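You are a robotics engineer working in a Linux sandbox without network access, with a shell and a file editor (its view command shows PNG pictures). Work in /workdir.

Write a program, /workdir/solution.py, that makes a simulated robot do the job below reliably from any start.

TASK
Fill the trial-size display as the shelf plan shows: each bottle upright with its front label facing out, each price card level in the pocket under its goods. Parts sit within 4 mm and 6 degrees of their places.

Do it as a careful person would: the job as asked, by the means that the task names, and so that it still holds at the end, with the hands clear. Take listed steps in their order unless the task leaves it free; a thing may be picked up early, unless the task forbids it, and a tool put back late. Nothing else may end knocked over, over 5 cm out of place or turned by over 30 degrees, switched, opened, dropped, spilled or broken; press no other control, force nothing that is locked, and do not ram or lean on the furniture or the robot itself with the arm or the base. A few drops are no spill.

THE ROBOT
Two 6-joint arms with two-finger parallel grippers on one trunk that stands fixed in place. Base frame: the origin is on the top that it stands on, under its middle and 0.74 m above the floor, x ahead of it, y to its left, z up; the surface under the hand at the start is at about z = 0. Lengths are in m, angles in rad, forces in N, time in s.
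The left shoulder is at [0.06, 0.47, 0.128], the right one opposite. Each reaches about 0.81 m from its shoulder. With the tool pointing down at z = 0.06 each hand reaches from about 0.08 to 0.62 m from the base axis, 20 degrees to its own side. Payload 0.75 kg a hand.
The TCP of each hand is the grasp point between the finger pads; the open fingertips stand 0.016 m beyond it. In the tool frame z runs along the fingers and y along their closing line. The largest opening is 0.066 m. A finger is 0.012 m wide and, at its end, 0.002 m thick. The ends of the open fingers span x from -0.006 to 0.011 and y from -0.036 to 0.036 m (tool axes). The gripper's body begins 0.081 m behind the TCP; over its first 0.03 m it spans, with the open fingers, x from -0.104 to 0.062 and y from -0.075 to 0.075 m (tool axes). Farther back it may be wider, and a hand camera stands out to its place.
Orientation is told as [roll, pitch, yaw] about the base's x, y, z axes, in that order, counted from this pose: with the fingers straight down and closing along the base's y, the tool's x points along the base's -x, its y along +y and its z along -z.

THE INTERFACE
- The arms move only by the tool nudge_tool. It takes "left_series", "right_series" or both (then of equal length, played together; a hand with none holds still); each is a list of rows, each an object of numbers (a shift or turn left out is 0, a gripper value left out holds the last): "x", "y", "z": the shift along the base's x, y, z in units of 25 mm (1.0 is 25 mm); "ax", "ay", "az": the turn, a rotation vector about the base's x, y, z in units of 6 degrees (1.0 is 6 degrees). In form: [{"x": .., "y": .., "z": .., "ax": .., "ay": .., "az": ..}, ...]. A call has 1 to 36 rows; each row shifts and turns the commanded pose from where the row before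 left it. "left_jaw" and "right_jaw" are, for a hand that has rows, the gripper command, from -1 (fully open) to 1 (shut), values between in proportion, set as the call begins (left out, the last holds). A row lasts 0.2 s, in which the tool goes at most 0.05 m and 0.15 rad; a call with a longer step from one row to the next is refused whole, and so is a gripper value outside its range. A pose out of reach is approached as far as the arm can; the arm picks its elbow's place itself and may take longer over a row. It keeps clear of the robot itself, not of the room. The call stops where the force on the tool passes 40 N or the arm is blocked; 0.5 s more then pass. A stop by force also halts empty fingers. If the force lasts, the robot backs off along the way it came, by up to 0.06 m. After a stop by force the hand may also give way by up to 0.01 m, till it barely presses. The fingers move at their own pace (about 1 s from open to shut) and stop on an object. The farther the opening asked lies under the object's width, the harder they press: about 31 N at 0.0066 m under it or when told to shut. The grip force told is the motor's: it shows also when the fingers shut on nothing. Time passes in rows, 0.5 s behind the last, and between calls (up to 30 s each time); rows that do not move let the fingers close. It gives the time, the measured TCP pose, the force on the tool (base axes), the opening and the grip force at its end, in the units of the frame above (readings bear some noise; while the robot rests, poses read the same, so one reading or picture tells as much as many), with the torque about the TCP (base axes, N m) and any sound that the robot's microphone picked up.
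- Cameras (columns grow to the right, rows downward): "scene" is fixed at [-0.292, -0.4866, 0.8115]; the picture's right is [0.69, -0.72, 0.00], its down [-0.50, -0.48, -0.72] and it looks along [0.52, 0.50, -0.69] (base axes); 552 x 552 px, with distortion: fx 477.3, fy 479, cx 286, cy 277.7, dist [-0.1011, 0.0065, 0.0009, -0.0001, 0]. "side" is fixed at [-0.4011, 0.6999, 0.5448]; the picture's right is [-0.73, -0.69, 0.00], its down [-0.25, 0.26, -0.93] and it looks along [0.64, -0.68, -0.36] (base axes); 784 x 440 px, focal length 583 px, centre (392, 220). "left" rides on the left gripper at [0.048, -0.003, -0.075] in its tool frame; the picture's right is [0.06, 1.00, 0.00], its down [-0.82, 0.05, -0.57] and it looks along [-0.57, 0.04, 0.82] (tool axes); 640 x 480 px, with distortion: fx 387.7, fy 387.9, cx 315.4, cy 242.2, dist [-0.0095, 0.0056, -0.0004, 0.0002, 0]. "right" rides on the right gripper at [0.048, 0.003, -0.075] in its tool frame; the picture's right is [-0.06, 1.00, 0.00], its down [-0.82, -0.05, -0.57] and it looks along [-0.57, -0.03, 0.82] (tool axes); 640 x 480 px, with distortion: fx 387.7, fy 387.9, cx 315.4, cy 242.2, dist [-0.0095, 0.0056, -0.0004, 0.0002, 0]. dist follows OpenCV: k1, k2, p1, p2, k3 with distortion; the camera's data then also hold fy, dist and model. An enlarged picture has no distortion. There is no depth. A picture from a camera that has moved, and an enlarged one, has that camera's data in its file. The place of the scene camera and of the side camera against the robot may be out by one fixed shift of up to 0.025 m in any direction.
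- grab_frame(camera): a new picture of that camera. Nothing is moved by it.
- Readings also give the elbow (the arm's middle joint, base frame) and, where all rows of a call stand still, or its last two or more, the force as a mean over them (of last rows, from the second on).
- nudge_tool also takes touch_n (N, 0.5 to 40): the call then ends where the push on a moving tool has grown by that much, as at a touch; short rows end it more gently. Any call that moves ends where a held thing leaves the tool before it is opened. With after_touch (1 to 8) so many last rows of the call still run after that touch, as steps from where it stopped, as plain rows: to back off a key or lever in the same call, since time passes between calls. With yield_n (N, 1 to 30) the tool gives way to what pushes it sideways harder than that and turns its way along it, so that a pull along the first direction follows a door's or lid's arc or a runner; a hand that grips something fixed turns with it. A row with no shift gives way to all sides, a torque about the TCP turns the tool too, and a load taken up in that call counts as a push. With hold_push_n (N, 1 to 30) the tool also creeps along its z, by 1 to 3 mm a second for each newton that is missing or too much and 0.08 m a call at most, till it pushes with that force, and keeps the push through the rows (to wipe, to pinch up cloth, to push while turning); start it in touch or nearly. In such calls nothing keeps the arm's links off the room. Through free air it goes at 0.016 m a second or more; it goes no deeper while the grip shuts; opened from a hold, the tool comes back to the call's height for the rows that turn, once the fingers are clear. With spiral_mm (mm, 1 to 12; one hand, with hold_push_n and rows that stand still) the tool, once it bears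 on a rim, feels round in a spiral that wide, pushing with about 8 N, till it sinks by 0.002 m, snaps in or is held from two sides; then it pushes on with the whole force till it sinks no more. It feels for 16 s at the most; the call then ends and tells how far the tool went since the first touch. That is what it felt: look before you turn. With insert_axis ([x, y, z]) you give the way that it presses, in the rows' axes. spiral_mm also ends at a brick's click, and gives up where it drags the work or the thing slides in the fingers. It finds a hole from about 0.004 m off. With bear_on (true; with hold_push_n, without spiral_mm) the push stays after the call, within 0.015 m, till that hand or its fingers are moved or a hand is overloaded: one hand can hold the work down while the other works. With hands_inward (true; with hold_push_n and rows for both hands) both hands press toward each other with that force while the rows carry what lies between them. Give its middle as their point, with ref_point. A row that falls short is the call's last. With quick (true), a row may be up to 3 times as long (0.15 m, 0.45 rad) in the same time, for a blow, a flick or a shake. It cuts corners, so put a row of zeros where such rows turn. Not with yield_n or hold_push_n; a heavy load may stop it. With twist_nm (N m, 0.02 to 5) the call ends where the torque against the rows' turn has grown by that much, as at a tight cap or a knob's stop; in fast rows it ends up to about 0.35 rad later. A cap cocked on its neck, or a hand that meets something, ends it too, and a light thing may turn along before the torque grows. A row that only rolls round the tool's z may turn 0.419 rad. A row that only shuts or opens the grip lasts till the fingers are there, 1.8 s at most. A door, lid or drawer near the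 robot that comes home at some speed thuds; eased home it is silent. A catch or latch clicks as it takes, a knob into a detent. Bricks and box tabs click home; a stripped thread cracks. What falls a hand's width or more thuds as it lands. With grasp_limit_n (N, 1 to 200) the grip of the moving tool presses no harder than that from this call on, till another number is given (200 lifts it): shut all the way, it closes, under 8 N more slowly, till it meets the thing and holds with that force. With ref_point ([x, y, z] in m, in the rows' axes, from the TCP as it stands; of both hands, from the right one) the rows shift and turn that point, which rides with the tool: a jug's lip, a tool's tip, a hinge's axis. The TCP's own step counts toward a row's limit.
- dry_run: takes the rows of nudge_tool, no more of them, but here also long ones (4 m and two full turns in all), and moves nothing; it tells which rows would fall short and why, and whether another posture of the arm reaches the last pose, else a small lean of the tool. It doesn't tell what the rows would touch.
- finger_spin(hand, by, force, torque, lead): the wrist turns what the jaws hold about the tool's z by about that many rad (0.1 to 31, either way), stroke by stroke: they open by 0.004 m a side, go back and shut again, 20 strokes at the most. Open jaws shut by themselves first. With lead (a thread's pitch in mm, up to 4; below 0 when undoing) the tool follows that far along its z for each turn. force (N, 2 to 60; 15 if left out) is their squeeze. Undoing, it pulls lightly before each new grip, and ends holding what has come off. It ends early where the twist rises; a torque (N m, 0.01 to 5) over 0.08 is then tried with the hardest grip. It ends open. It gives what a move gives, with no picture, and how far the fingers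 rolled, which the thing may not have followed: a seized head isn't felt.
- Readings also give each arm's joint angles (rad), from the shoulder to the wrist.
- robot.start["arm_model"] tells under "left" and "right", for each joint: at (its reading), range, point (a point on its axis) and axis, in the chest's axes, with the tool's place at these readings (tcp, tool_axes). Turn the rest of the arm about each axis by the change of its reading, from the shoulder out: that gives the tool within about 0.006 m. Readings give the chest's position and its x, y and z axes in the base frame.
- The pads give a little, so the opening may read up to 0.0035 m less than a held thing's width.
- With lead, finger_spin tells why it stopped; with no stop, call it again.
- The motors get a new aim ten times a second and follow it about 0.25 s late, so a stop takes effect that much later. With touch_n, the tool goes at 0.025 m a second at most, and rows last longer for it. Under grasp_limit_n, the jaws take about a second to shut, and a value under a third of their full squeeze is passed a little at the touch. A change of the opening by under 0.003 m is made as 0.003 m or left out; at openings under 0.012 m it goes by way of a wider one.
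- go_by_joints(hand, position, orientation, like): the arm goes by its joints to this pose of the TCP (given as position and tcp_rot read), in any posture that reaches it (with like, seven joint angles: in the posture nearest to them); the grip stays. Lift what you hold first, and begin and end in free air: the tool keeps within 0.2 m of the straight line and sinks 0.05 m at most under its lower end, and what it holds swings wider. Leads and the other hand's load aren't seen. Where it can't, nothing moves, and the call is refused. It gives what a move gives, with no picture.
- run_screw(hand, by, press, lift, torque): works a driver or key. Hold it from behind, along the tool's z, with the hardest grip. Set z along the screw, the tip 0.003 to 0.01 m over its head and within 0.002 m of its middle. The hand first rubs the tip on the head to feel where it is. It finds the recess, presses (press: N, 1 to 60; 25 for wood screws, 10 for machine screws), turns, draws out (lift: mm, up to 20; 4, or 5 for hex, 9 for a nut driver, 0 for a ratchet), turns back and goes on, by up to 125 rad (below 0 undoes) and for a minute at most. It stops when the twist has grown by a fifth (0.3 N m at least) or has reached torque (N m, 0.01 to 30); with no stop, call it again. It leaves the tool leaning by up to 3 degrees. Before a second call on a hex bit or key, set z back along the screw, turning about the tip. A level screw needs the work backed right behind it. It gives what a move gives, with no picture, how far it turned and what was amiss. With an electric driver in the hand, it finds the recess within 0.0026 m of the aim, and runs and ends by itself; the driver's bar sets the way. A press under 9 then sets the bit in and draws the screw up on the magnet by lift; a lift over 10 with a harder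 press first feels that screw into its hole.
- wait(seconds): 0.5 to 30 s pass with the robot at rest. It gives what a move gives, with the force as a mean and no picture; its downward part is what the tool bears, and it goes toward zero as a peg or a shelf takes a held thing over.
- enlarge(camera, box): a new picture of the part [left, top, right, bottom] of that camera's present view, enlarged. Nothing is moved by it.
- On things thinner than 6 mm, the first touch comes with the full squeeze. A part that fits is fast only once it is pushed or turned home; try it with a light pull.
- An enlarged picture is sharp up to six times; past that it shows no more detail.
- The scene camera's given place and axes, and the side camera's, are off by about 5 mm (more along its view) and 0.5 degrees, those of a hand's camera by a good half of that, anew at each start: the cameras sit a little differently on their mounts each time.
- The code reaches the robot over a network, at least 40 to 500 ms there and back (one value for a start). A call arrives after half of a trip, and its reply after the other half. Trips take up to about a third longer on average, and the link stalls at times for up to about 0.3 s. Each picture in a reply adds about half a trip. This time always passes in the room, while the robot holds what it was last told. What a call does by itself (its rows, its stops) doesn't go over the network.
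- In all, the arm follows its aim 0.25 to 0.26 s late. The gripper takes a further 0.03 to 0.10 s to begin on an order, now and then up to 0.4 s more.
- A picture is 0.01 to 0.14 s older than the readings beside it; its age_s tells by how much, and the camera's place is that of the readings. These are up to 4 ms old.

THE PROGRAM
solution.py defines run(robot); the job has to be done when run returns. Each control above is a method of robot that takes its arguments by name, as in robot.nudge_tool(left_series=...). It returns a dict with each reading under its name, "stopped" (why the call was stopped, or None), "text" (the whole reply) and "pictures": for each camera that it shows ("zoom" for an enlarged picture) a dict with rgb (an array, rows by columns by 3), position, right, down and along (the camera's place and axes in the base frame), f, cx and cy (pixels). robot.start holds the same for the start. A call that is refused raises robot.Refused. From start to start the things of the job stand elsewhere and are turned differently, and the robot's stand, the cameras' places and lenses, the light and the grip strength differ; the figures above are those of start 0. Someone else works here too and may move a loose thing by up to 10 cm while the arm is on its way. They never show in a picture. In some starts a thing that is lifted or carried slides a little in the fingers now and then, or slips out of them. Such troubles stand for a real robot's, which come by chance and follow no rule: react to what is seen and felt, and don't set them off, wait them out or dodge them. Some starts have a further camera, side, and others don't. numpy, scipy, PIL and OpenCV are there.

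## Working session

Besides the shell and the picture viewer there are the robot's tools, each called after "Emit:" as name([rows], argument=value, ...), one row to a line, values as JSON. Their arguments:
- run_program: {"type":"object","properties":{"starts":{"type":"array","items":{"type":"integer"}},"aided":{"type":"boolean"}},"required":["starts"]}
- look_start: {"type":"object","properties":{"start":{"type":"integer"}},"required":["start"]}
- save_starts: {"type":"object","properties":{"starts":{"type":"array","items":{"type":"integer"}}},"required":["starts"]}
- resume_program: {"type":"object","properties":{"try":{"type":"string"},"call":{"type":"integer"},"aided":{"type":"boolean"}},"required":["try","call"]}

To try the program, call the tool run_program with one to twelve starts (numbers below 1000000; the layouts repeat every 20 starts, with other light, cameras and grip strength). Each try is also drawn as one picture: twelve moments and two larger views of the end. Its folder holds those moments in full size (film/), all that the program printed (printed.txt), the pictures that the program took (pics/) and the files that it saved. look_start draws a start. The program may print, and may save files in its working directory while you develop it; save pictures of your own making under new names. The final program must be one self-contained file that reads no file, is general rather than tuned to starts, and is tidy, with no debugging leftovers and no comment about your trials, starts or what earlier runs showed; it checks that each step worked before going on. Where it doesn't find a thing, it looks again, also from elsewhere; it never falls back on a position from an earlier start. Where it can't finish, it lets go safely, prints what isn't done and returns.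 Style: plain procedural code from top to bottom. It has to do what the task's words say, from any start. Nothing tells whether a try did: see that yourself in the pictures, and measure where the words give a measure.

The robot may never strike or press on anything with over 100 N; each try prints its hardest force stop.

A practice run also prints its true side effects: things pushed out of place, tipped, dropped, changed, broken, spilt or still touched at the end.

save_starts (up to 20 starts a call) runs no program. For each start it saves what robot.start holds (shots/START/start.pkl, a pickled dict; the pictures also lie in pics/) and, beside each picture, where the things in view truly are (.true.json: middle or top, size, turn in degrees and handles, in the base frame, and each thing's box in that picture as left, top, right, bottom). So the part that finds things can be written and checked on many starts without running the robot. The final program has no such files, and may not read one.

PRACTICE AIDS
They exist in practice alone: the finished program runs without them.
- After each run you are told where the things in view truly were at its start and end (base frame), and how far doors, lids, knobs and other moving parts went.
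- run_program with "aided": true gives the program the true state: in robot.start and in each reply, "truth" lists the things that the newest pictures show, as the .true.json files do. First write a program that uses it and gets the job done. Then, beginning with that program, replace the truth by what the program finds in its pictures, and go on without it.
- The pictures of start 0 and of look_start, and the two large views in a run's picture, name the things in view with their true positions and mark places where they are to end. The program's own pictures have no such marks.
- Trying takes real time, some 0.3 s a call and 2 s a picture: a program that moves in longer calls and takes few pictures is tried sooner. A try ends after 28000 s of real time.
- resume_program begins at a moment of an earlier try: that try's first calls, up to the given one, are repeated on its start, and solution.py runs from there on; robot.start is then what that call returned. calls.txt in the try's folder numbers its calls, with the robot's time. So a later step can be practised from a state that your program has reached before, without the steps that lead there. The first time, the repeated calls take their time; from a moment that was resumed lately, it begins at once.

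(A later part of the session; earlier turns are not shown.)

```bash
cd /workdir; cat src/a_head.py src/b_models.py src/c_arms.py
```

```text
"""Fill the trial-size display as its shelf plan shows.

The program looks the top over with the hand cameras and fits models of the display, the plan, the
bottles and the cards to what it sees. The display also serves as the target on which the arms and
the cameras are calibrated. Bottles are carried by their caps and cards by their faces; each part
is measured in the hand before it is set down, and again after it was let go.
"""
from itertools import compress, permutations
from types import SimpleNamespace as Record

import cv2
import numpy as np
from scipy.sparse import csr_matrix
from scipy.sparse.csgraph import dijkstra
from scipy.spatial import cKDTree
from scipy.spatial.transform import Rotation

MM = 1e-3
DEG = np.pi / 180
UP = np.array([0, 0, 1.0])
FINGERS_DOWN = np.diag([-1., 1, -1])
rng = np.random.default_rng(0)


class Trouble(Exception):
    """A step did not go as planned."""


def attempt(step, *arguments):
    """Do a step, and tell whether it went through."""
    try:
        step(*arguments)
    except Exception as trouble:
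        print('%s: %s' % (step.__name__, trouble))
        return False
    return True


# ---------------------------------------------------------------- poses (4 x 4 matrices, or stacks of them)

def turn(vector):
    return Rotation.from_rotvec(vector).as_matrix()


def about(axis, angle):
    return turn(np.multiply.outer(angle, np.eye(3)[axis]))


def pointing(azimuth, pitch):
    """The tool's axes when the fingers lean by pitch from straight down toward azimuth."""
    return about(2, azimuth) @ about(1, -pitch) @ FINGERS_DOWN


def pose(position=(0, 0, 0), axes=np.eye(3)):
    T = np.zeros(np.broadcast_shapes(np.shape(position)[:-1], np.shape(axes)[:-2]) + (4, 4))
    T[..., :3, :3], T[..., :3, 3], T[..., 3, 3] = axes, position, 1
    return T


def inverse(T):
    return np.linalg.inv(T)


def apply(T, points):
    return points @ np.swapaxes(T[..., :3, :3], -1, -2) + T[..., None, :3, 3]


def nudged(T, step):
    """T after a shift and a turn about its own origin, both in base axes."""
    return pose(T[..., :3, 3] + step[..., :3], turn(step[..., 3:]) @ T[..., :3, :3])


def raised(T, height):
    return pose(np.multiply.outer(height, UP)) @ T


def offset(T, start):
    """The step that nudges start to T."""
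    spin = Rotation.from_matrix(T[..., :3, :3] @ np.swapaxes(start[..., :3, :3], -1, -2))
    return np.concatenate([T[..., :3, 3] - start[..., :3, 3], spin.as_rotvec()], -1)


def length(v):
    return np.linalg.norm(v, axis=-1)


def unit(v):
    return v / (length(v)[..., None] + 1e-12)


def grid(*axes):
    return np.stack(np.meshgrid(*axes, indexing='ij'), -1).reshape(-1, len(axes)).astype(float)


def heading(T):
    return np.arctan2(-T[..., 0, 1], T[..., 1, 1])


def spread(shift, height, tilt, yaw):
    """Covariance of a pose from its likely errors in mm and degrees."""
    return np.diag(np.square([shift * MM, shift * MM, height * MM, tilt * DEG, tilt * DEG, yaw * DEG]))


# ---------------------------------------------------------------- the things, in mm
# A thing's origin is the middle of its foot; its front faces -x and its z points up.

# How much an edge brightens each kind of channel, as weights on the roots of red, green and blue.
CHANNELS = {'light': (.5, .5, 0), 'dark': (-.35, -.35, -.3), 'pink': (.5, -1, .5), 'amber': (.7, .3, -1),
            'teal': (-1, .6, .4), 'green': (0, 1, 0), 'any': (0, 0, 0)}
COLOURS = ['pink', 'amber', 'teal', 'dark', 'pale', 'yellow', 'slate', 'green', 'wood', 'red']

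# sections: height, half depth, half width, side shift and squareness, from the foot to the top
# labels: half angle, foot and top of the front label and of the back label
# band: foot and top of the dark band that only the front label has
# crisp: the share of its edges that a picture usually shows
BOTTLES = {
    'floor cleaner': Record(
        colour='pink', cap='green', crisp=.53, collar=125.6, band=(24.3, 37.5),
        sections=[(0, 12.4, 24.4, 0, 3.2), (3.8, 16.6, 27.6, 0, 3.2), (12, 16.9, 27.9, 0, 3.2), (45.4, 16.6, 27.1, 0, 3.3),
                  (95.1, 16.9, 28.2, 0, 3.3), (107.1, 16.3, 28.1, 0, 3), (114.8, 14.6, 22.9, 0, 2.6), (123.1, 11, 11.4, 0, 2.1),
                  (125.6, 10, 10, 0, 2), (125.6, 11.8, 11.8, 0, 2), (144.7, 11.8, 11.8, 0, 2), (145.7, 11, 11, 0, 2)],
        labels=[(54.2, 24.3, 90.3), (50.3, 24, 90.1)]),
    'toilet cleaner': Record(
        colour='teal', cap='pale', crisp=.47, collar=128.5, band=(11, 26),
        sections=[(0, 13.6, 28.2, 0, 3), (4.9, 17.4, 30.8, 0, 3.4), (83.6, 17.6, 31.3, 0, 3.5), (95.2, 16.8, 31.6, .2, 3),
                  (107, 14.1, 25.6, 6.8, 2.8), (119.2, 12.3, 18.7, 11.9, 2.5), (125, 11.5, 15, 11.5, 2.3), (128.5, 10, 10, 7.8, 2),
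                  (128.5, 11.1, 11.1, 7.8, 2), (138.4, 11.1, 11.1, 7.8, 2), (138.4, 9, 8.2, 5.9, 2), (144, 5.5, 6.7, 3.1, 2),
                  (150, 2.5, 2, -1.9, 2)],
        labels=[(57, 26, 84.4), (53, 11, 84.7)]),
    'bathroom cleaner': Record(
        colour='amber', cap='pale', crisp=.57, collar=126.6, band=(27.6, 40.5),
        sections=[(0, 14.1, 21.3, 0, 3.3), (3.8, 16.9, 24.2, 0, 3.3), (16.5, 17.1, 24.5, 0, 3.4), (26.3, 16.6, 22.7, 0, 3.7),
                  (95.3, 16.8, 22.4, 0, 3.6), (106.5, 17.2, 24.2, 0, 3.5), (115, 17.2, 24.2, 0, 3.3), (121.7, 13.8, 17.6, 0, 2.6),
                  (126.6, 10, 10, 0, 2), (126.6, 12, 12, 0, 2), (144.9, 12, 12, 0, 2), (145.9, 11, 11, 0, 2)],
        labels=[(52.1, 27.6, 92.6), (47.4, 27.2, 92.7)]),
    'disinfectant': Record(
        colour='dark', cap='pale', crisp=.75, collar=117.2, band=(34.4, 43.1),
        sections=[(0, 20.4, 20.4, 0, 2), (5.2, 22.7, 22.7, 0, 2), (88.7, 22.7, 22.7, 0, 2), (96.6, 21.4, 21.4, 0, 2),
                  (104.7, 16.7, 16.7, 0, 2), (112.7, 10.3, 10.3, 0, 2), (117.2, 9.5, 9.5, 0, 2), (117.2, 11.3, 11.3, 0, 2),
                  (130.8, 11.3, 11.3, 0, 2), (131.8, 10.5, 10.5, 0, 2)],
        labels=[(58.8, 43.1, 77.9), (50.4, 34.4, 77.8)]),
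}


def edge_points(points, along, toward, channel, facing=(0, 0, 0), outer=0):
    """Rows of: point, direction, side on which the channel is higher, channel, face normal, outline flag."""
    parts = [points, along, toward, CHANNELS[channel], facing, [outer]]
    return np.hstack([np.broadcast_to(part, (len(points), np.shape(part)[-1])) for part in parts])


def line(start, end, toward, channel='light', facing=(0, 0, 0), outer=0, step=5):
    start, end = np.array(start, float), np.array(end, float)
    count = max(2, round(length(end - start) / step))
    points = start + np.outer((np.arange(count) + .5) / count, end - start)
    return edge_points(points * MM, unit(end - start), toward, channel, facing, outer)


def spots(points, normal, colour):
    """Rows of: point, surface normal and the number of the colour there."""
    return np.column_stack([points * MM, np.broadcast_to(normal, points.shape), np.full(len(points), COLOURS.index(colour))])


def balls_at(points, radius):
    return np.column_stack([points, np.broadcast_to(radius, len(points))]) * MM


def hold_at(point, azimuths, steepest, thickness, opening, pads=(4, 0, 7)):
    """A way to hold a thing: the tool poses that put this spot of the pads on this point, with the fingers closing level."""
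    azimuth, pitch = grid(azimuths, np.arange(-steepest, steepest + 1, 7.5)).T * DEG
    pads = np.array(pads) * MM
    return Record(grasps=pose(np.array(point) * MM, pointing(azimuth, pitch)) @ pose(-pads), pads=pads,
                  thickness=thickness * MM, opening=opening * MM)


def section_at(sections, z):
    return [np.interp(z, sections[:, 0], column) for column in sections.T[1:]]


def skin(z, depth, width, shift, squareness, angle):
    radius = (abs(np.cos(angle) / depth) ** squareness + abs(np.sin(angle) / width) ** squareness) ** (-1 / squareness)
    return np.stack(np.broadcast_arrays(-radius * np.cos(angle), shift + radius * np.sin(angle), z), -1)


def bottle_model(spec):
    sections = np.array(spec.sections, float)
    closed = np.vstack([sections[0] * [1, .01, .01, 1, 1], sections, sections[-1] * [1, .01, .01, 1, 1]])
    rings = np.vstack([np.linspace(a, b, int(length((b - a)[:3]) / 5) + 1, endpoint=False)
                       for a, b in zip(closed, closed[1:])] + [closed[-1]])
    angles = np.arange(48) * 2 * np.pi / 48
    mesh = skin(*rings.T[:, :, None], angles)
    middles = (mesh[1:] + mesh[:-1]) / 2
    normals = np.cross(np.diff(mesh, axis=0), np.roll(middles, -1, 1) - np.roll(middles, 1, 1))
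    areas, normals = length(normals).ravel(), unit(normals)

    def surface(z, angle):
        return skin(z, *section_at(sections, z), angle)

    edges = []
    on_label = np.zeros(middles.shape[:2], bool)
    for middle, (half, foot, top) in zip((0, np.pi), spec.labels):
        half *= DEG
        on_label |= (np.cos(angles - middle) > np.cos(half)) & (middles[..., 2] > foot) & (middles[..., 2] < top)
        across, upward = np.linspace(-.85, .85, 12) * half + middle, np.arange(foot + 3, top - 2, 3.)
        for z, angle, rise, swing in ((foot, across, -1, 0), (top, across, 1, 0),
                                      (upward, middle - half, 0, -1), (upward, middle + half, 0, 1)):
            z, angle = np.broadcast_arrays(z, angle)
            points = surface(z, angle)
            round_, up = unit(surface(z, angle + .01) - points), unit(surface(z + .1, angle) - points)
            edges.append(edge_points(points * MM, round_ if rise else up, rise * up + swing * round_, spec.colour,
                                     np.cross(up, round_)))
    if spec.labels[0][1] < spec.band[1]:
        points = surface(spec.band[1], np.linspace(-45, 45, 12) * DEG)
        edges.append(edge_points(points * MM, unit(np.gradient(points, axis=0)), UP, 'light', (-1, 0, 0)))
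    foot, top = spec.band
    bands = [surface(*grid(heights, np.linspace(-43, 43, 9) * DEG + side).T) * MM
             for side in (0, np.pi) for heights in (np.linspace(foot + 2, top - 2, 4), np.linspace(top + 3, top + 22, 4))]
    on_cap = middles[..., 2] > spec.collar
    chosen = np.searchsorted(np.cumsum(areas) / areas.sum(), np.arange(110) * .618034 % 1)
    depth, width, height = sections[:, 1].max(), sections[:, 2].max(), sections[-1, 0]
    radius, _, side, _ = section_at(sections, spec.collar + 3)
    cap, all_round, waist = (0, side, spec.collar + 10.5), np.arange(0, 360, 15), 2 * section_at(sections, 78)[1]
    holds_lying = [hold_at(cap, all_round, 90, 2 * radius, 35, (4, 0, 10))]
    if waist < 58:
        holds_lying.append(hold_at((0, 0, 78), all_round if width == depth else [0, 180], 75, waist, 66, (4, 0, 4)))
    return Record(
        sections=sections * [MM, MM, MM, MM, 1], mesh=mesh * MM, middles=middles * MM, normals=normals,
        collar=spec.collar * MM, colour=spec.colour, crisp=spec.crisp, bands=np.reshape(bands, (2, 2, -1, 3)), edges=np.vstack(edges),
        spots=np.vstack([spots(middles.reshape(-1, 3)[[k]], normals.reshape(-1, 3)[k],
                               spec.cap if on_cap.flat[k] else 'pale' if on_label.flat[k] else spec.colour) for k in chosen]),
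        boxes=np.array([[(-depth, -width, 0), (depth, width, spec.collar - 5)],
                        [(-radius, side - radius, spec.collar - 5), (radius, side + radius, height)]]) * MM,
        balls=balls_at(surface(*grid(np.linspace(2, spec.collar - 12, 5), np.arange(8) * np.pi / 4).T), 3),
        hold=hold_at(cap, all_round, 60, 2 * radius, 46), holds_lying=holds_lying,
        lift=28 * MM, poise=6 * MM, dip=-2.5 * MM, middle=np.array([[0, 0, height / 2]]) * MM)


def frame_lines(y, z, inside, channel):
    """The four sides of a rectangle that is printed on a card; inside is 1 if the channel is higher there."""
    corners = [(-.5, y[0], z[0]), (-.5, y[1], z[0]), (-.5, y[1], z[1]), (-.5, y[0], z[1])]
    return [line(a, b, inside * np.cross((1, 0, 0), unit(np.subtract(b, a))), channel, (-1, 0, 0), step=2.5)
            for a, b in zip(corners, corners[1:] + corners[:1])]


def card_model(spec):
    front, patch = (-1, 0, 0), grid([0], [18.5, 21, 34, 37], [30.5, 35, 39.5, 44, 49])
    foot, right, _, left = frame_lines((-39, 39), (0, 51), 1, 'any')
    edges = [foot, right, left] + frame_lines((-37.7, 15.5), (29.3, 49.3), 1, 'light')
    edges += [line((x, -39, 51), (x, 39, 51), (-x * 2, 0, 0), 'light', UP, step=3) for x in (-.5, .5)]
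    edges.append(line((-.5, -38, 28.1), (-.5, 38, 28.1), -UP, 'light', front, step=2.5))
    for y in ((-36.4, -1.1), (1.1, 36.4)):
        foot, right, _, left = frame_lines(y, (2, 20), -1, 'amber')
        edges += [foot, right, left] + [line((-.5, y[0], z), (-.5, y[1], z), way * UP, 'green', front, step=2.5) for z, way in ((20, -1), (25.9, 1))]
    return Record(
        edges=np.vstack(edges), boxes=np.array([[(-.5, -39, 0), (.5, 39, 51)]]) * MM, middle=np.array([[0, 0, 25.5]]) * MM,
        patch=spots(patch, front, spec.colour),
        spots=np.vstack([spots(patch, front, spec.colour),
                         spots(grid([0], np.linspace(-33, 11, 6), [31, 39.5, 47]), front, 'pale'),
                         spots(grid([0], [-34, -5, 5, 9, 30, 34], [23]), front, 'red'),
                         spots(grid([0], [-38, 0, 38], [21, 26.5]), front, 'yellow')]),
        balls=balls_at(grid([0], np.linspace(-38, 38, 5), [1, 25, 50]), 2),
        hold=hold_at((0, 0, 46), [-90, 90], 45, 1, 17), lift=50 * MM, poise=35 * MM, dip=23 * MM)


def rail_model():
    front, back, half, along = -12.5, 16, 184, np.linspace(-178, 178, 19)
    edges = [line((x, -half, z), (x, half, z), (-np.sign(x), 0, 2.5 - z), 'amber', outer=1, step=9) for x in (front, back) for z in (0, 5)]
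    edges += [line((front, y, z), (back, y, z), (0, -np.sign(y), 2.5 - z), 'amber', outer=1, step=1.5) for y in (-half, half) for z in (0, 5)]
    boxes = [[(front, -half, 0), (back, half, 5)], [(-4.5, -181, 0), (-2.5, 181, 24.5)], [(2.5, -181, 0), (4.5, 181, 24.5)]]
    return Record(boxes=np.array(boxes) * MM, edges=np.vstack(edges), slots=grid([0], [138, 46, -46, -138], [4]) * MM, spots=np.vstack([
        spots(grid([-8, 11], along, [5]), UP, 'wood'), spots(grid([-35, 38], along[::3], [0]), UP, 'pale'),
        spots(grid([-8, -2, 4, 10], [-178, -172, 172, 178], [5]), UP, 'wood'),
        spots(grid([-8, -2, 4, 10], [-200, -192, 192, 200], [0]), UP, 'pale')]))


def display_model():
    half, lip, rails = 181, (-79, 11.3), [(-59.5, 41, 9), (9.4, 71.2, 77.5)]
    boxes = [[(lip[0], -half, 0), (-68, half, lip[1])], [(-68, -half, 0), (9, half, 41)],
             [(9, -half, 0), (79.5, half, 71.2)], [(77.5, -half, 0), (79.5, half, 94.3)]]
    edges = [line((x, -half, z), (x, half, z), toward, outer=1)
             for x, z, toward in ((lip[0], 0, (-1, 0, -1)), (*lip, (-1, 0, 1)), (79.5, 94.3, (1, 0, 1)))]
    for front, floor, back in rails:
        boxes.append([(front, -half, floor), (front + 2.7, half, floor + 6)])
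        edges += [line((front + 1.35 - 1.35 * s, -half, floor + 6), (front + 1.35 - 1.35 * s, half, floor + 6), (s, 0, 0))
                  for s in (-1, 1)]
        for y in (-180, -90, 0, 90, 180):
            boxes.append([(front + 2.7, y - 1.35, floor), (back, y + 1.35, floor + 7.8)])
            edges += [line((front + 5, y + 1.35 * s, floor + 7.8), (back - 2, y + 1.35 * s, floor + 7.8), (0, -s, 0), step=2.5)
                      for s in (-1, 1) if y * s < 180]
    for s in (-1, 1):
        y = s * half
        edges += [line((a, y, 0), (b, y, 0), (0, s, -1), outer=1) for a, b in ((lip[0], -48), (-13, 57))]
        edges += [line((x, y, a), (x, y, b), (-1, s, 0), outer=1) for x, a, b in ((lip[0], 0, lip[1]), (-68, lip[1], 41), (9, 49, 71))]
        edges += [line((8.7, s * 75.3, 51.3), (8.7, s * 75.3, 70.7), (0, -s, 0), step=1.3),
                  line((8.7, -75.3, 61 + 9.7 * s), (8.7, 75.3, 61 + 9.7 * s), (0, 0, -s), step=2.5)]
    across = np.linspace(-165, 165, 10)
    return Record(boxes=np.array(boxes) * MM, edges=np.vstack(edges), spots=np.vstack([
        spots(grid([9], np.linspace(-68, 68, 14), [61]), (-1, 0, 0), 'yellow'),
        spots(grid([9], [-160, -110, 110, 160], [61]), (-1, 0, 0), 'slate'),
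        spots(grid([-68], across, [20]), (-1, 0, 1), 'slate'), spots(grid([77], across, [82]), (-1, 0, 1), 'slate'),
        *[spots(grid([-50, -15, 20, 55], [s * half], [25]), (0, s, 0), 'slate') for s in (-1, 1)],
        spots(grid([-105], across, [0]), UP, 'pale'), spots(grid([-60, -30, 0, 30, 60], [-215, 215], [0]), UP, 'pale')]))


def on_board(across, upward):
    """Points on the leaning face of the shelf plan; across runs to the left."""
    u, w = grid(across, upward).T
    return np.column_stack([w * np.sin(28 * DEG), u, 2 + w * np.cos(28 * DEG)])


def board_model():
    normal, lanes = (-np.cos(28 * DEG), 0, np.sin(28 * DEG)), np.array([148.5, 49.5, -49.5, -148.5])
    steps = [[(z * np.tan(28 * DEG) - 2, -210, z), (193, 210, z + 33.2)] for z in np.arange(8) * 33.2]
    return Record(boxes=np.array(steps) * MM, normal=normal, lanes=lanes, spots=np.vstack([
        spots(on_board(np.add.outer(lanes, [-42, -10, 20, 42]).ravel(), [27, 46]), normal, 'yellow'),
        spots(on_board([-198, -99, 0, 99, 198], [30, 60, 84]), normal, 'slate'),
        spots(on_board([-195, -99, 0, 99, 195], [105, 150, 200, 243]), normal, 'pale'),
        spots(on_board(lanes - 10, [66]), normal, 'pale')]))


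def fingers_model():
    """The outline of the fully open fingers in the tool frame, as the hand's own camera sees it."""
    return Record(boxes=np.zeros((0, 2, 3)), edges=np.vstack([
        line((a[0], y, a[1]), (b[0], y, b[1]), toward, step=step) for y in (-33, 33) for a, b, toward, step in (
            ((-.3, 15.9), (8, 15.9), UP, .5), ((-1.5, 14.9), (-8.4, -29), (-1, 0, 0), 1.5), ((9.6, 14.9), (22.1, -24), (1, 0, 0), 1.5))]))


# ---------------------------------------------------------------- the arms

SHOULDERS = {'left': np.array([.06, .47, .128]), 'right': np.array([.06, -.47, .128])}
UPPER_ARM, FOREARM, HAND = np.array([.06, 0, .3]), .3, .2
JOINT_RANGES = np.array([(-2.9, 2.9), (-1.7, 1.15), (.4, 2.95), (-2.7, 2.7), (.35, 2.1), (-2.85, 2.85)])
FLANGE = np.array([[0, 0, 1.], [0, 1, 0], [-1, 0, 0]])
OPEN = .066
# A finger and its root, each by two cross-sections in mm: z, extent in x, and extent outward from the pad.
FINGER_PIECES = [[(17, (-2.5, 10.5), (-.7, 3.5)), (-50, (-15, 27.5), (-.7, 21))], [(-49, (-15, 29), (0, 32)), (-72, (-15, 31), (0, 32))]]
ROW_UNITS = np.r_[[25 * MM] * 3, [6 * DEG] * 3]
FRICTION = np.array([1.5, 11, 5, 1.5, 2, 1.5]) * 1e-3
USUAL_SAG = np.array([0, -8, -10, 0, 0, 0]) * 1e-3
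LEVERS = np.array([.45, .45, .4, .2, .25, .12])
MARGIN = 22 * MM
# Where the left hand looks the top over from: x, y from the display's middle, z, azimuth and pitch.
# The right hand does the mirror image.
LOOKOUTS = [(.16, .16, .35, -.2, -.15), (.4, .4, .34, -1.75, .1)]
INNERMOST = .16
# What is calibrated for each arm, by its likely size: the joints' offsets, the place of the arm's foot,
# and the camera's pose on the hand.
LIKELY_ERRORS = np.r_[[.04] * 6, [.015, .015, .002], [.5 * MM] * 3, [.3 * DEG] * 3]


def elbow_and_wrist(name, q):
    upper = about(2, q[..., 0]) @ about(1, q[..., 1])
    fore = upper @ about(1, q[..., 2] - np.pi / 2)
    elbow = SHOULDERS[name] + upper @ UPPER_ARM
    return elbow, elbow + FOREARM * fore[..., 0], fore


def tool_for(name, q):
    _, wrist, fore = elbow_and_wrist(name, q)
    axes = fore @ about(0, q[..., 3]) @ about(1, q[..., 4]) @ about(0, q[..., 5]) @ FLANGE
    return pose(wrist + HAND * axes[..., 2], axes)


def joints_for(name, T):
    x, y, z = np.moveaxis(T[..., :3, 3] - HAND * T[..., :3, 2] - SHOULDERS[name], -1, 0)
    upper, bend, span = length(UPPER_ARM), np.arctan2(UPPER_ARM[0], UPPER_ARM[2]), np.sqrt(x * x + y * y + z * z)
    waist = np.arctan2(y, x)
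    shoulder = np.arctan2(np.hypot(x, y), z) - bend - np.arccos(np.clip((upper ** 2 + span ** 2 - FOREARM ** 2) / (2 * upper * span), -1, 1))
    elbow = np.pi + bend - np.arccos(np.clip((upper ** 2 + FOREARM ** 2 - span ** 2) / (2 * upper * FOREARM), -1, 1))
    M = about(1, np.pi / 2 - shoulder - elbow) @ about(2, -waist) @ T[..., :3, :3] @ FLANGE.T
    return np.stack([waist, shoulder, elbow, np.arctan2(M[..., 1, 0], -M[..., 2, 0]),
                     np.arccos(np.clip(M[..., 0, 0], -1, 1)), np.arctan2(M[..., 0, 1], M[..., 0, 2])], -1)


def true_tool(arm, q, errors=None):
    errors = arm.errors if errors is None else errors
    return arm.fix @ pose(errors[..., 6:9]) @ tool_for(arm.name, q + errors[..., :6])


def true_camera(arm, q, errors=None):
    errors = arm.errors if errors is None else errors
    return true_tool(arm, q, errors) @ nudged(arm.mount, errors[..., 9:])


def readings_for(arm, T):
    """The joint readings at which the tool truly has the pose T."""
    return joints_for(arm.name, inverse(arm.fix @ pose(arm.errors[6:9])) @ T) - arm.errors[:6]


def read_tool(reply, name):
    return pose(reply[name + '_position'], Rotation.from_euler('xyz', reply[name + '_tcp_rot']).as_matrix() @ FINGERS_DOWN)


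def make_arm(start, name):
    T, gap = read_tool(start, name), start[name + '_finger_gap']
    q = joints_for(name, T)
    aim = tool_for(name, q + USUAL_SAG)
    if length(start[name + '_tcp_rot']) < .04:
        aim[:3, :3] = FINGERS_DOWN
    return Record(name=name, side=1 if name == 'left' else -1, q=q, aim=aim, gap=gap, sag=USUAL_SAG, held=None,
                  mount=inverse(T) @ make_view(start['pictures'][name]).T, errors=np.zeros(len(LIKELY_ERRORS)), fix=pose(), sightings=[])


def take_bearings(arm, view):
    """Correct the arm's model, until it travels on, so that its camera is where this view was found to be."""
    arm.fix = view.T @ inverse(true_camera(arm, view.q)) @ arm.fix


def calibrate(arm):
    """Fit the arm's errors to all the camera poses that were measured against the display so far."""
    readings, seen, covariances = map(np.array, zip(*arm.sightings))
    arm.fix = pose()
    trials = np.vstack([0 * LIKELY_ERRORS, np.diag(LIKELY_ERRORS) / 100])
    weights = np.linalg.inv(covariances + spread(1, 1, .25, .25))
    for _ in range(4):
        told = true_camera(arm, np.repeat(readings, len(trials), 0), np.tile(arm.errors + trials, (len(seen), 1)))
        misses = offset(np.repeat(seen, len(trials), 0), told).reshape(len(seen), -1, 6)
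        J, miss = (misses[:, :1] - misses[:, 1:]) * 100, misses[:, 0]
        pulls = J @ weights / (1 + np.einsum('ki,kij,kj->k', miss, weights, miss) / 40)[:, None, None]
        H = np.einsum('kai,kbi->ab', pulls, J) + np.eye(len(LIKELY_ERRORS))
        arm.errors = arm.errors + LIKELY_ERRORS * np.linalg.solve(H, np.einsum('kai,ki->a', pulls, miss) - arm.errors / LIKELY_ERRORS)
```

```bash
cd /workdir; cat src/d_vision.py
```

```text
# ---------------------------------------------------------------- pictures

def project(view, points):
    local = (points - view.T[:3, 3]) @ view.T[:3, :3]
    return local[..., :2] / np.maximum(local[..., 2:], 1e-3) * view.focal + view.centre


def sample(image, pixels):
    pixels = pixels.astype(np.float32)
    return cv2.remap(image, pixels[..., 0], pixels[..., 1], cv2.INTER_LINEAR)


def make_view(picture):
    rgb = np.ascontiguousarray(picture['rgb'])
    focal, centre = np.array([picture['f'], picture.get('fy', picture['f'])]), np.array([picture['cx'], picture['cy']])
    free = np.ones(rgb.shape[:2], np.uint8)
    if picture.get('dist') is not None:
        K = np.array([[focal[0], 0, centre[0]], [0, focal[1], centre[1]], [0, 0, 1]])
        rgb, free = [cv2.undistort(image, K, np.array(picture['dist'], float)) for image in (rgb, free)]
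    axes = Rotation.from_matrix(np.array([picture['right'], picture['down'], picture['along']], float).T).as_matrix()
    roots = cv2.GaussianBlur(np.sqrt(rgb.astype(np.float32)), (0, 0), .7)
    return Record(rgb=rgb, focal=focal, centre=centre, T=pose(picture['position'], axes), balls=np.zeros((0, 4)),
                  free=cv2.erode(free, np.ones((7, 7), np.uint8), borderValue=0),
                  slopes=[cv2.Sobel(roots, -1, *order) / 8 for order in ((1, 0), (0, 1))])


def box_set(things):
    """All boxes of these things: the way into each box's frame, and its two corners."""
    frames = [inverse(thing.T) for thing in things for _ in thing.model.boxes]
    return np.reshape(frames, (-1, 4, 4)), np.reshape([box for thing in things for box in thing.model.boxes], (-1, 2, 3))


def behind_boxes(eye, points, boxes, grow=-.2 * MM):
    frames, corners = boxes
    starts = apply(frames, points)
    rays = apply(frames, eye[None]) - starts + 1e-9
    a, b = (corners[:, :1] - grow - starts) / rays, (corners[:, 1:] + grow - starts) / rays
    enter, leave = np.minimum(a, b).max(-1), np.maximum(a, b).min(-1)
    return ((leave > np.maximum(enter, 0)) & (enter < 1)).any(0)


def in_sight(view, points, boxes):
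    eye = view.T[:3, 3]
    pixels = np.clip(project(view, points), 0, np.array(view.free.shape[::-1]) - 1).astype(int)
    seen = (view.free[pixels[:, 1], pixels[:, 0]] > 0) & ((points - eye) @ view.T[:3, 2] > .03)
    rays, balls = points[seen] - eye, view.balls[:, :3] - eye
    depths = unit(rays) @ balls.T
    shaded = (length(balls) ** 2 - depths ** 2 < view.balls[:, 3] ** 2) & (depths > 0) & (depths < length(rays)[:, None])
    seen[seen] = ~shaded.any(1) & ~behind_boxes(eye, points[seen], boxes)
    return seen


def bottle_outline(model, eye):
    """The edge points of a bottle that show from eye, all in the bottle's own frame."""
    front = ((eye - model.middles) * model.normals).sum(-1)
    edges = [model.edges]
    for axis in (0, 1):
        onward = np.roll(front, -1, axis)
        ring, angle = np.nonzero(front * onward < 0)
        share = (front / (front - onward + 1e-12))[ring, angle, None]
        normals = unit(model.normals[ring, angle] * (1 - share) + np.roll(model.normals, -1, axis)[ring, angle] * share)
        points = model.mesh[ring + 1, angle] if axis == 0 else (
            model.middles[ring, angle] * (1 - share) + np.roll(model.middles, -1, 1)[ring, angle] * share)
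        along = unit(np.cross(normals, eye - points))
        real = ring < len(front) - 1 if axis == 0 else abs(normals[:, 2]) < .99
        cap = (points[:, 2] >= model.collar - 1e-5)
        edges += [edge_points(points[part], along[part], -normals[part], channel)
                  for part, channel in ((real & cap, 'any'), (real & ~cap, model.colour))]
    edges = np.vstack(edges)
    edges = edges[np.unique(np.round(edges[:, :3] / (2.5 * MM)) @ [1, 100, 10000], return_index=True)[1]]
    steps = edges[:, None, :3] + unit(eye - edges[:, :3])[:, None] * np.geomspace(2 * MM, .14, 22)[:, None]
    depth, width, shift, squareness = section_at(model.sections, steps[..., 2])
    level = (abs(steps[..., 0] / depth) ** squareness + abs((steps[..., 1] - shift) / width) ** squareness) ** (1 / squareness)
    return edges[~((level < .97) & (steps[..., 2] > 0) & (steps[..., 2] < model.sections[-1, 0])).any(1)]


def edges_in_sight(thing, view, others):
    """The thing's edge points that this view should show, in the base frame."""
    model, eye = thing.model, apply(inverse(thing.T), view.T[None, :3, 3])[0]
    edges = bottle_outline(model, eye) if hasattr(model, 'mesh') else model.edges
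    rays = unit(eye - edges[:, :3])
    keep = (length(edges[:, 12:15]) == 0) | ((edges[:, 12:15] * rays).sum(1) > .12)
    if edges[:, 15].any():
        own = box_set([Record(T=pose(), model=model)])
        beyond = edges[:, :3] + .4 * MM * edges[:, 6:9]
        beyond -= rays * np.clip(beyond[:, 2:] / np.maximum(rays[:, 2:], 1e-3), 0, 1)
        keep &= ~behind_boxes(eye, edges[:, :3], own) & ~((edges[:, 15] > 0) & behind_boxes(eye, beyond, own, 0))
    edges = edges[keep].copy()
    edges[:, :3] = apply(thing.T, edges[:, :3])
    edges[:, 3:9] = (edges[:, 3:9].reshape(-1, 3) @ thing.T[:3, :3].T).reshape(-1, 6)
    return edges[in_sight(view, edges[:, :3], box_set([other for other in others if other is not thing]))]


def across_edges(view, edges):
    """For each edge point its pixel, and the picture's directions along and across the edge."""
    pixels = project(view, edges[:, :3])
    along = unit(project(view, edges[:, :3] + MM * edges[:, 3:6]) - pixels)
    across = along[:, ::-1] * [1, -1]
    side = ((project(view, edges[:, :3] + MM * edges[:, 6:9]) - pixels) * across).sum(1)
    return pixels, along, across * np.sign(side)[:, None]


def candidates(view, edges, width):
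    """Where, across each edge point, the picture has an edge of the right kind, and how clear that is."""
    pixels, along, across = across_edges(view, edges)
    widths = np.maximum(width * view.focal[0] / ((edges[:, :3] - view.T[:3, 3]) @ view.T[:3, 2]), .9)
    reach = int(np.clip(4.4 * np.median(widths), 8, 50))
    steps = np.outer(np.maximum(3.3 * widths, 4), np.linspace(-1, 1, 2 * reach + 1))
    probes = pixels[:, None] + steps[..., None] * across[:, None]
    slope = sum(sample(view.slopes[k], probes + side * along[:, None]) * across[:, k, None, None]
                for k in (0, 1) for side in (-2, 0, 2)) / 3
    channel = edges[:, None, 9:12]
    slope = np.where(length(channel) > 0, np.maximum((slope * channel).sum(-1), 0), length(slope) * .6)
    before, here, after = slope[:, :-2], slope[:, 1:-1], slope[:, 2:]
    peak = (here > before) & (here >= after) & (sample(view.free, probes[:, 1:-1]) > 0)
    places = steps[:, 1:-1] + (steps[:, 1:2] - steps[:, :1]) * peak * (after - before) / (2 * (2 * here - before - after) + 1e-9)
    clear = peak * here ** 2 / (here ** 2 + .3 ** 2) * (here / (slope.max(1, keepdims=True) + 1e-9)) ** .5
    best = np.argsort(-clear, 1)[:, :6]
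    return Record(pixels=pixels, across=across, widths=widths[:, None], places=np.take_along_axis(places, best, 1),
                  clear=np.take_along_axis(clear, best, 1))


def fit(things, views, loose, widths, others):
    """Shift and turn the loose things and views until the things' edges meet those in the pictures.

    loose holds (item, expected pose, covariance); widths tells, round by round, how many mm an edge may be off.
    Each loose item gets its covariance, each thing its support in each view: (points in sight, points met).
    """
    slots = {id(item): slice(6 * k, 6 * k + 6) for k, (item, _, _) in enumerate(loose)}
    for width in widths:
        pairs = []
        for thing in things:
            thing.support = np.zeros((len(views), 2))
            for k, view in enumerate(views):
                edges = edges_in_sight(thing, view, others)
                if len(edges) > 5:
                    pairs.append((thing, k, apply(inverse(thing.T), edges[:, :3]), candidates(view, edges, width * MM)))
        for _ in range(6):
            H, g = np.zeros((6 * len(loose),) * 2), np.zeros(6 * len(loose))
            for item, expected, covariance in loose:
                H[slots[id(item)], slots[id(item)]] = np.linalg.inv(covariance)
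                g[slots[id(item)]] = np.linalg.solve(covariance, -offset(item.T, expected))
            for thing, k, local, found in pairs:
                view, points = views[k], apply(thing.T, local)
                pixels = project(view, points)
                misses = found.places - ((pixels - found.pixels) * found.across).sum(1, keepdims=True)
                likely = found.clear * np.exp(-.5 * (misses / found.widths) ** 2)
                weights = .3 * likely.sum(1) / (likely.sum(1) + .3) / found.widths[:, 0] ** 2
                pull = found.across * view.focal
                pull = np.column_stack([pull, -(found.across * (pixels - view.centre)).sum(1)]) @ view.T[:3, :3].T
                pull /= ((points - view.T[:3, 3]) @ view.T[:3, 2])[:, None]
                J = np.zeros((len(points), len(g)))
                for item, sign in ((thing, 1), (view, -1)):
                    if id(item) in slots:
                        J[:, slots[id(item)]] = sign * np.hstack([pull, np.cross(points - item.T[:3, 3], pull)])
                H += J.T @ (J * weights[:, None])
                g += J.T @ (weights * (likely * misses).sum(1) / (likely.sum(1) + 1e-9))
                thing.support[k] = len(points), likely.max(1).sum()
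            step = 1.3 * np.linalg.solve(H, g)
            for item, _, _ in loose:
                item.T = nudged(item.T, step[slots[id(item)]])
    for item, _, _ in loose:
        item.covariance = np.linalg.inv(H)[slots[id(item)], slots[id(item)]]


def quality(thing):
    """The share of the thing's edge points that the last fit found in the pictures."""
    return thing.support[:, 1].sum() / (thing.support[:, 0].sum() + 10)


def ramp(value, low, high):
    return np.clip((value - low) / (high - low), 0, 1)


def colour_maps(view):
    """For each of COLOURS, how well every other pixel of the picture suits it (-1 to 1): sharp, and smeared."""
    if not hasattr(view, 'maps'):
        roots = np.sqrt(cv2.pyrDown(view.rgb).astype(np.float32) + 2)
        free = view.free.copy()
        for ball in view.balls[view.balls[:, 2] > .2]:
            depth = (ball[:3] - view.T[:3, 3]) @ view.T[:3, 2]
            if depth > .08:
                cv2.circle(free, project(view, ball[:3]).astype(int), int(ball[3] * view.focal[0] / depth), 0, -1)
        free = free[::2, ::2] > 0
        lowest = roots.min(-1)
        usable = view.free[::2, ::2] > 0
        roots /= np.median(roots[usable & (lowest >= np.percentile(lowest[usable], 65))], 0)
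        light = roots.mean(-1)
        chroma = (roots @ np.array([2 / 2.45, -1 / 2.45 + 1j / 1.41, -1 / 2.45 - 1j / 1.41], np.complex64)) / light
        grey = ramp(abs(chroma), .17, .11)
        share = {'dark': grey * ramp(light, .7, .52), 'slate': grey * ramp(light, .82, .7), 'pale': grey * ramp(light, .62, .76)}
        for colour, hue, width, least in (('pink', -30, 14, .07), ('amber', 38, 8, .15), ('teal', -172, 12, .09),
                                          ('yellow', 66, 9, .18), ('green', 95, 25, .05), ('wood', 25, 12, .07), ('red', 8, 14, .15)):
            share[colour] = np.exp(-.5 * (np.angle(chroma * np.exp(-1j * hue * DEG), deg=True) / width) ** 2) * ramp(abs(chroma), least, 2 * least)
        sharp = np.array([share[c] - .5 if c == 'pale' else 1.3 * share[c] - .3 - .5 * share['pale'] for c in COLOURS], np.float32) * free
        smeared = np.array([cv2.GaussianBlur(layer, (0, 0), view.focal[0] / 110) for layer in sharp])
        view.maps = [sharp, np.maximum(smeared, sharp) * free]
    return view.maps


def look_up(layers, which, points, view):
    """The values of half-size layers at points given in the camera's frame."""
    depth = np.maximum(points[..., 2], 1e-3)
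    x, y = [np.clip((points[..., k] / depth * view.focal[k] + view.centre[k]) / 2 + .5, 0, layers.shape[2 - k] - 1).astype(int)
            for k in (0, 1)]
    return layers[which, y, x]


def colour_judge(spot_rows, views):
    """A function that tells for poses how well the pictures have these spots' colours at their places."""
    def judge(poses, rough):
        rows = spot_rows[::len(spot_rows) // 40 + 1] if len(poses) > 1000 else spot_rows
        total, count = np.zeros(len(poses)), np.zeros(len(poses))
        for view in views:
            local = (inverse(view.T) @ poses).astype(np.float32)
            points = apply(local, rows[:, :3].astype(np.float32))
            normals = rows[:, 3:6].astype(np.float32) @ np.swapaxes(local[:, :3, :3], 1, 2)
            values = look_up(colour_maps(view)[rough], rows[:, 6].astype(int), points, view)
            weights = ramp(-np.einsum('psk,psk->ps', points, normals) / (abs(points[..., 2]) + 1e-3), .1, .4) * (values != 0)
            total, count = total + (values * weights).sum(1), count + weights.sum(1)
        return total / (count + .25 * len(rows))
    return judge


def edge_judge(thing, view):
    """A function that tells for poses near the thing's own how well its light and dark edges meet the picture's."""
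    wide = Record(**{**vars(view), 'free': np.ones((3000, 3000), np.uint8), 'centre': view.centre + 1200})
    edges = edges_in_sight(thing, wide, [])[::3]
    across = across_edges(view, edges)[2]
    directions = np.round(np.arctan2(across[:, 1], across[:, 0]) / (np.pi / 8)).astype(int) % 16
    points = apply(inverse(thing.T), edges[:, :3]).astype(np.float32)
    gx, gy = [slope[..., :2].mean(-1) for slope in view.slopes]
    layers = []
    for angle in np.arange(16) * np.pi / 8:
        slope = np.maximum(gx * np.cos(angle) + gy * np.sin(angle) - 2 * abs(gy * np.cos(angle) - gx * np.sin(angle)), 0)
        layers.append(cv2.pyrDown((slope ** 2 / (slope ** 2 + .25 ** 2) * view.free).astype(np.float32)))
    blur = view.focal[0] / 390
    layers = [np.array([cv2.GaussianBlur(layer, (0, 0), width) - cv2.GaussianBlur(layer, (0, 0), 5 * blur) for layer in layers])
              for width in (.7 * blur, 1.8 * blur)]
    return lambda poses, rough: look_up(layers[rough], directions, apply((inverse(view.T) @ poses).astype(np.float32), points), view).sum(1)


def climb(judge, poses, scatter):
    """Improve on these poses by ever smaller random steps; gives the best pose and its score."""
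    for scale in (1, .8, .6, .4, .3, .2, .12):
        tries = poses[rng.integers(len(poses), size=260)]
        poses = np.vstack([poses, nudged(tries, rng.normal(size=(len(tries), 6)) * np.sqrt(np.diag(scatter)) * scale)])
        scores = judge(poses, scale > .5)
        poses = poses[np.argsort(-scores)[:8]]
    return poses[0], scores.max()


def search(judge, seeds, count, apart, scatter):
    """Climb from up to count of the best seeds that lie at least so far apart; gives (pose, score), best first."""
    scores = np.concatenate([judge(part, True) for part in np.array_split(seeds, len(seeds) // 4000 + 1)])
    seeds, found = seeds[np.argsort(-scores)[:1500]], []
    while len(seeds) and len(found) < count:
        middles = apply(seeds, .05 * UP[None])[:, 0]
        near = length(middles - middles[0]) < apart
        found.append(climb(judge, seeds[near][:12], scatter))
        seeds = seeds[~near]
    return sorted(found, key=lambda item: -item[1])


def standing(x, y, yaw, z=(0,)):
    places = grid(x, y, z, yaw)
    return pose(places[:, :3], about(2, places[:, 3]))


def mask_fingers(view, arm):
    on_hand = Record(T=arm.mount, focal=view.focal, centre=view.centre)
    for side in (-1, 1):
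        for piece in FINGER_PIECES:
            corners = np.array([(x, side * (arm.gap / 2 / MM + y), z) for z, xs, ys in piece for x in xs for y in ys]) * MM
            pixels = np.clip(project(on_hand, corners), -20000, 20000).astype(np.int32)
            cv2.fillConvexPoly(view.free, cv2.convexHull(pixels), 0)


def find_mount(arm, views):
    """Find how the camera truly sits on the hand, from the open fingers in its pictures."""
    brightest = np.max([view.rgb for view in views], 0)
    right, down, along = arm.mount[:3, :3].T
    view = make_view(dict(rgb=brightest, f=views[0].focal[0], fy=views[0].focal[1], cx=views[0].centre[0], cy=views[0].centre[1],
                          position=arm.mount[:3, 3], right=right, down=down, along=along))
    fingers = Record(model=fingers_model(), T=pose())
    fit([fingers], [view], [(view, arm.mount, spread(2, 2.5, .3, .3))], [4, 2.5, 1.5, .8, .4, .2], [])
    if quality(fingers) > .4:
        arm.mount = view.T


def search_camera(view, display, others):
    """Find the camera's pose against the display when it is only roughly known; gives the fit's quality."""
    told, steps = view.T, np.arange(-.072, .073, .008)
    seeds = display.T @ standing(steps, steps, np.arange(-8, 9, 2) * DEG, np.arange(-.03, .031, .015))
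    best = Record(score=-1)
    for found, _ in search(edge_judge(display, view), seeds, 6, .015, spread(5, 7, 2, 1.5)):
        view.T = guess = display.T @ inverse(found) @ told
        fit([display], [view], [(view, guess, spread(25, 25, 3, 3))], [3, 2, 1.3, .8], others)
        score = display.support[0, 1] / (display.support[0, 0] + 200)
        if score > best.score:
            best = Record(score=score, T=view.T, covariance=view.covariance)
    view.T, view.covariance = best.T, best.covariance
    return best.score
```

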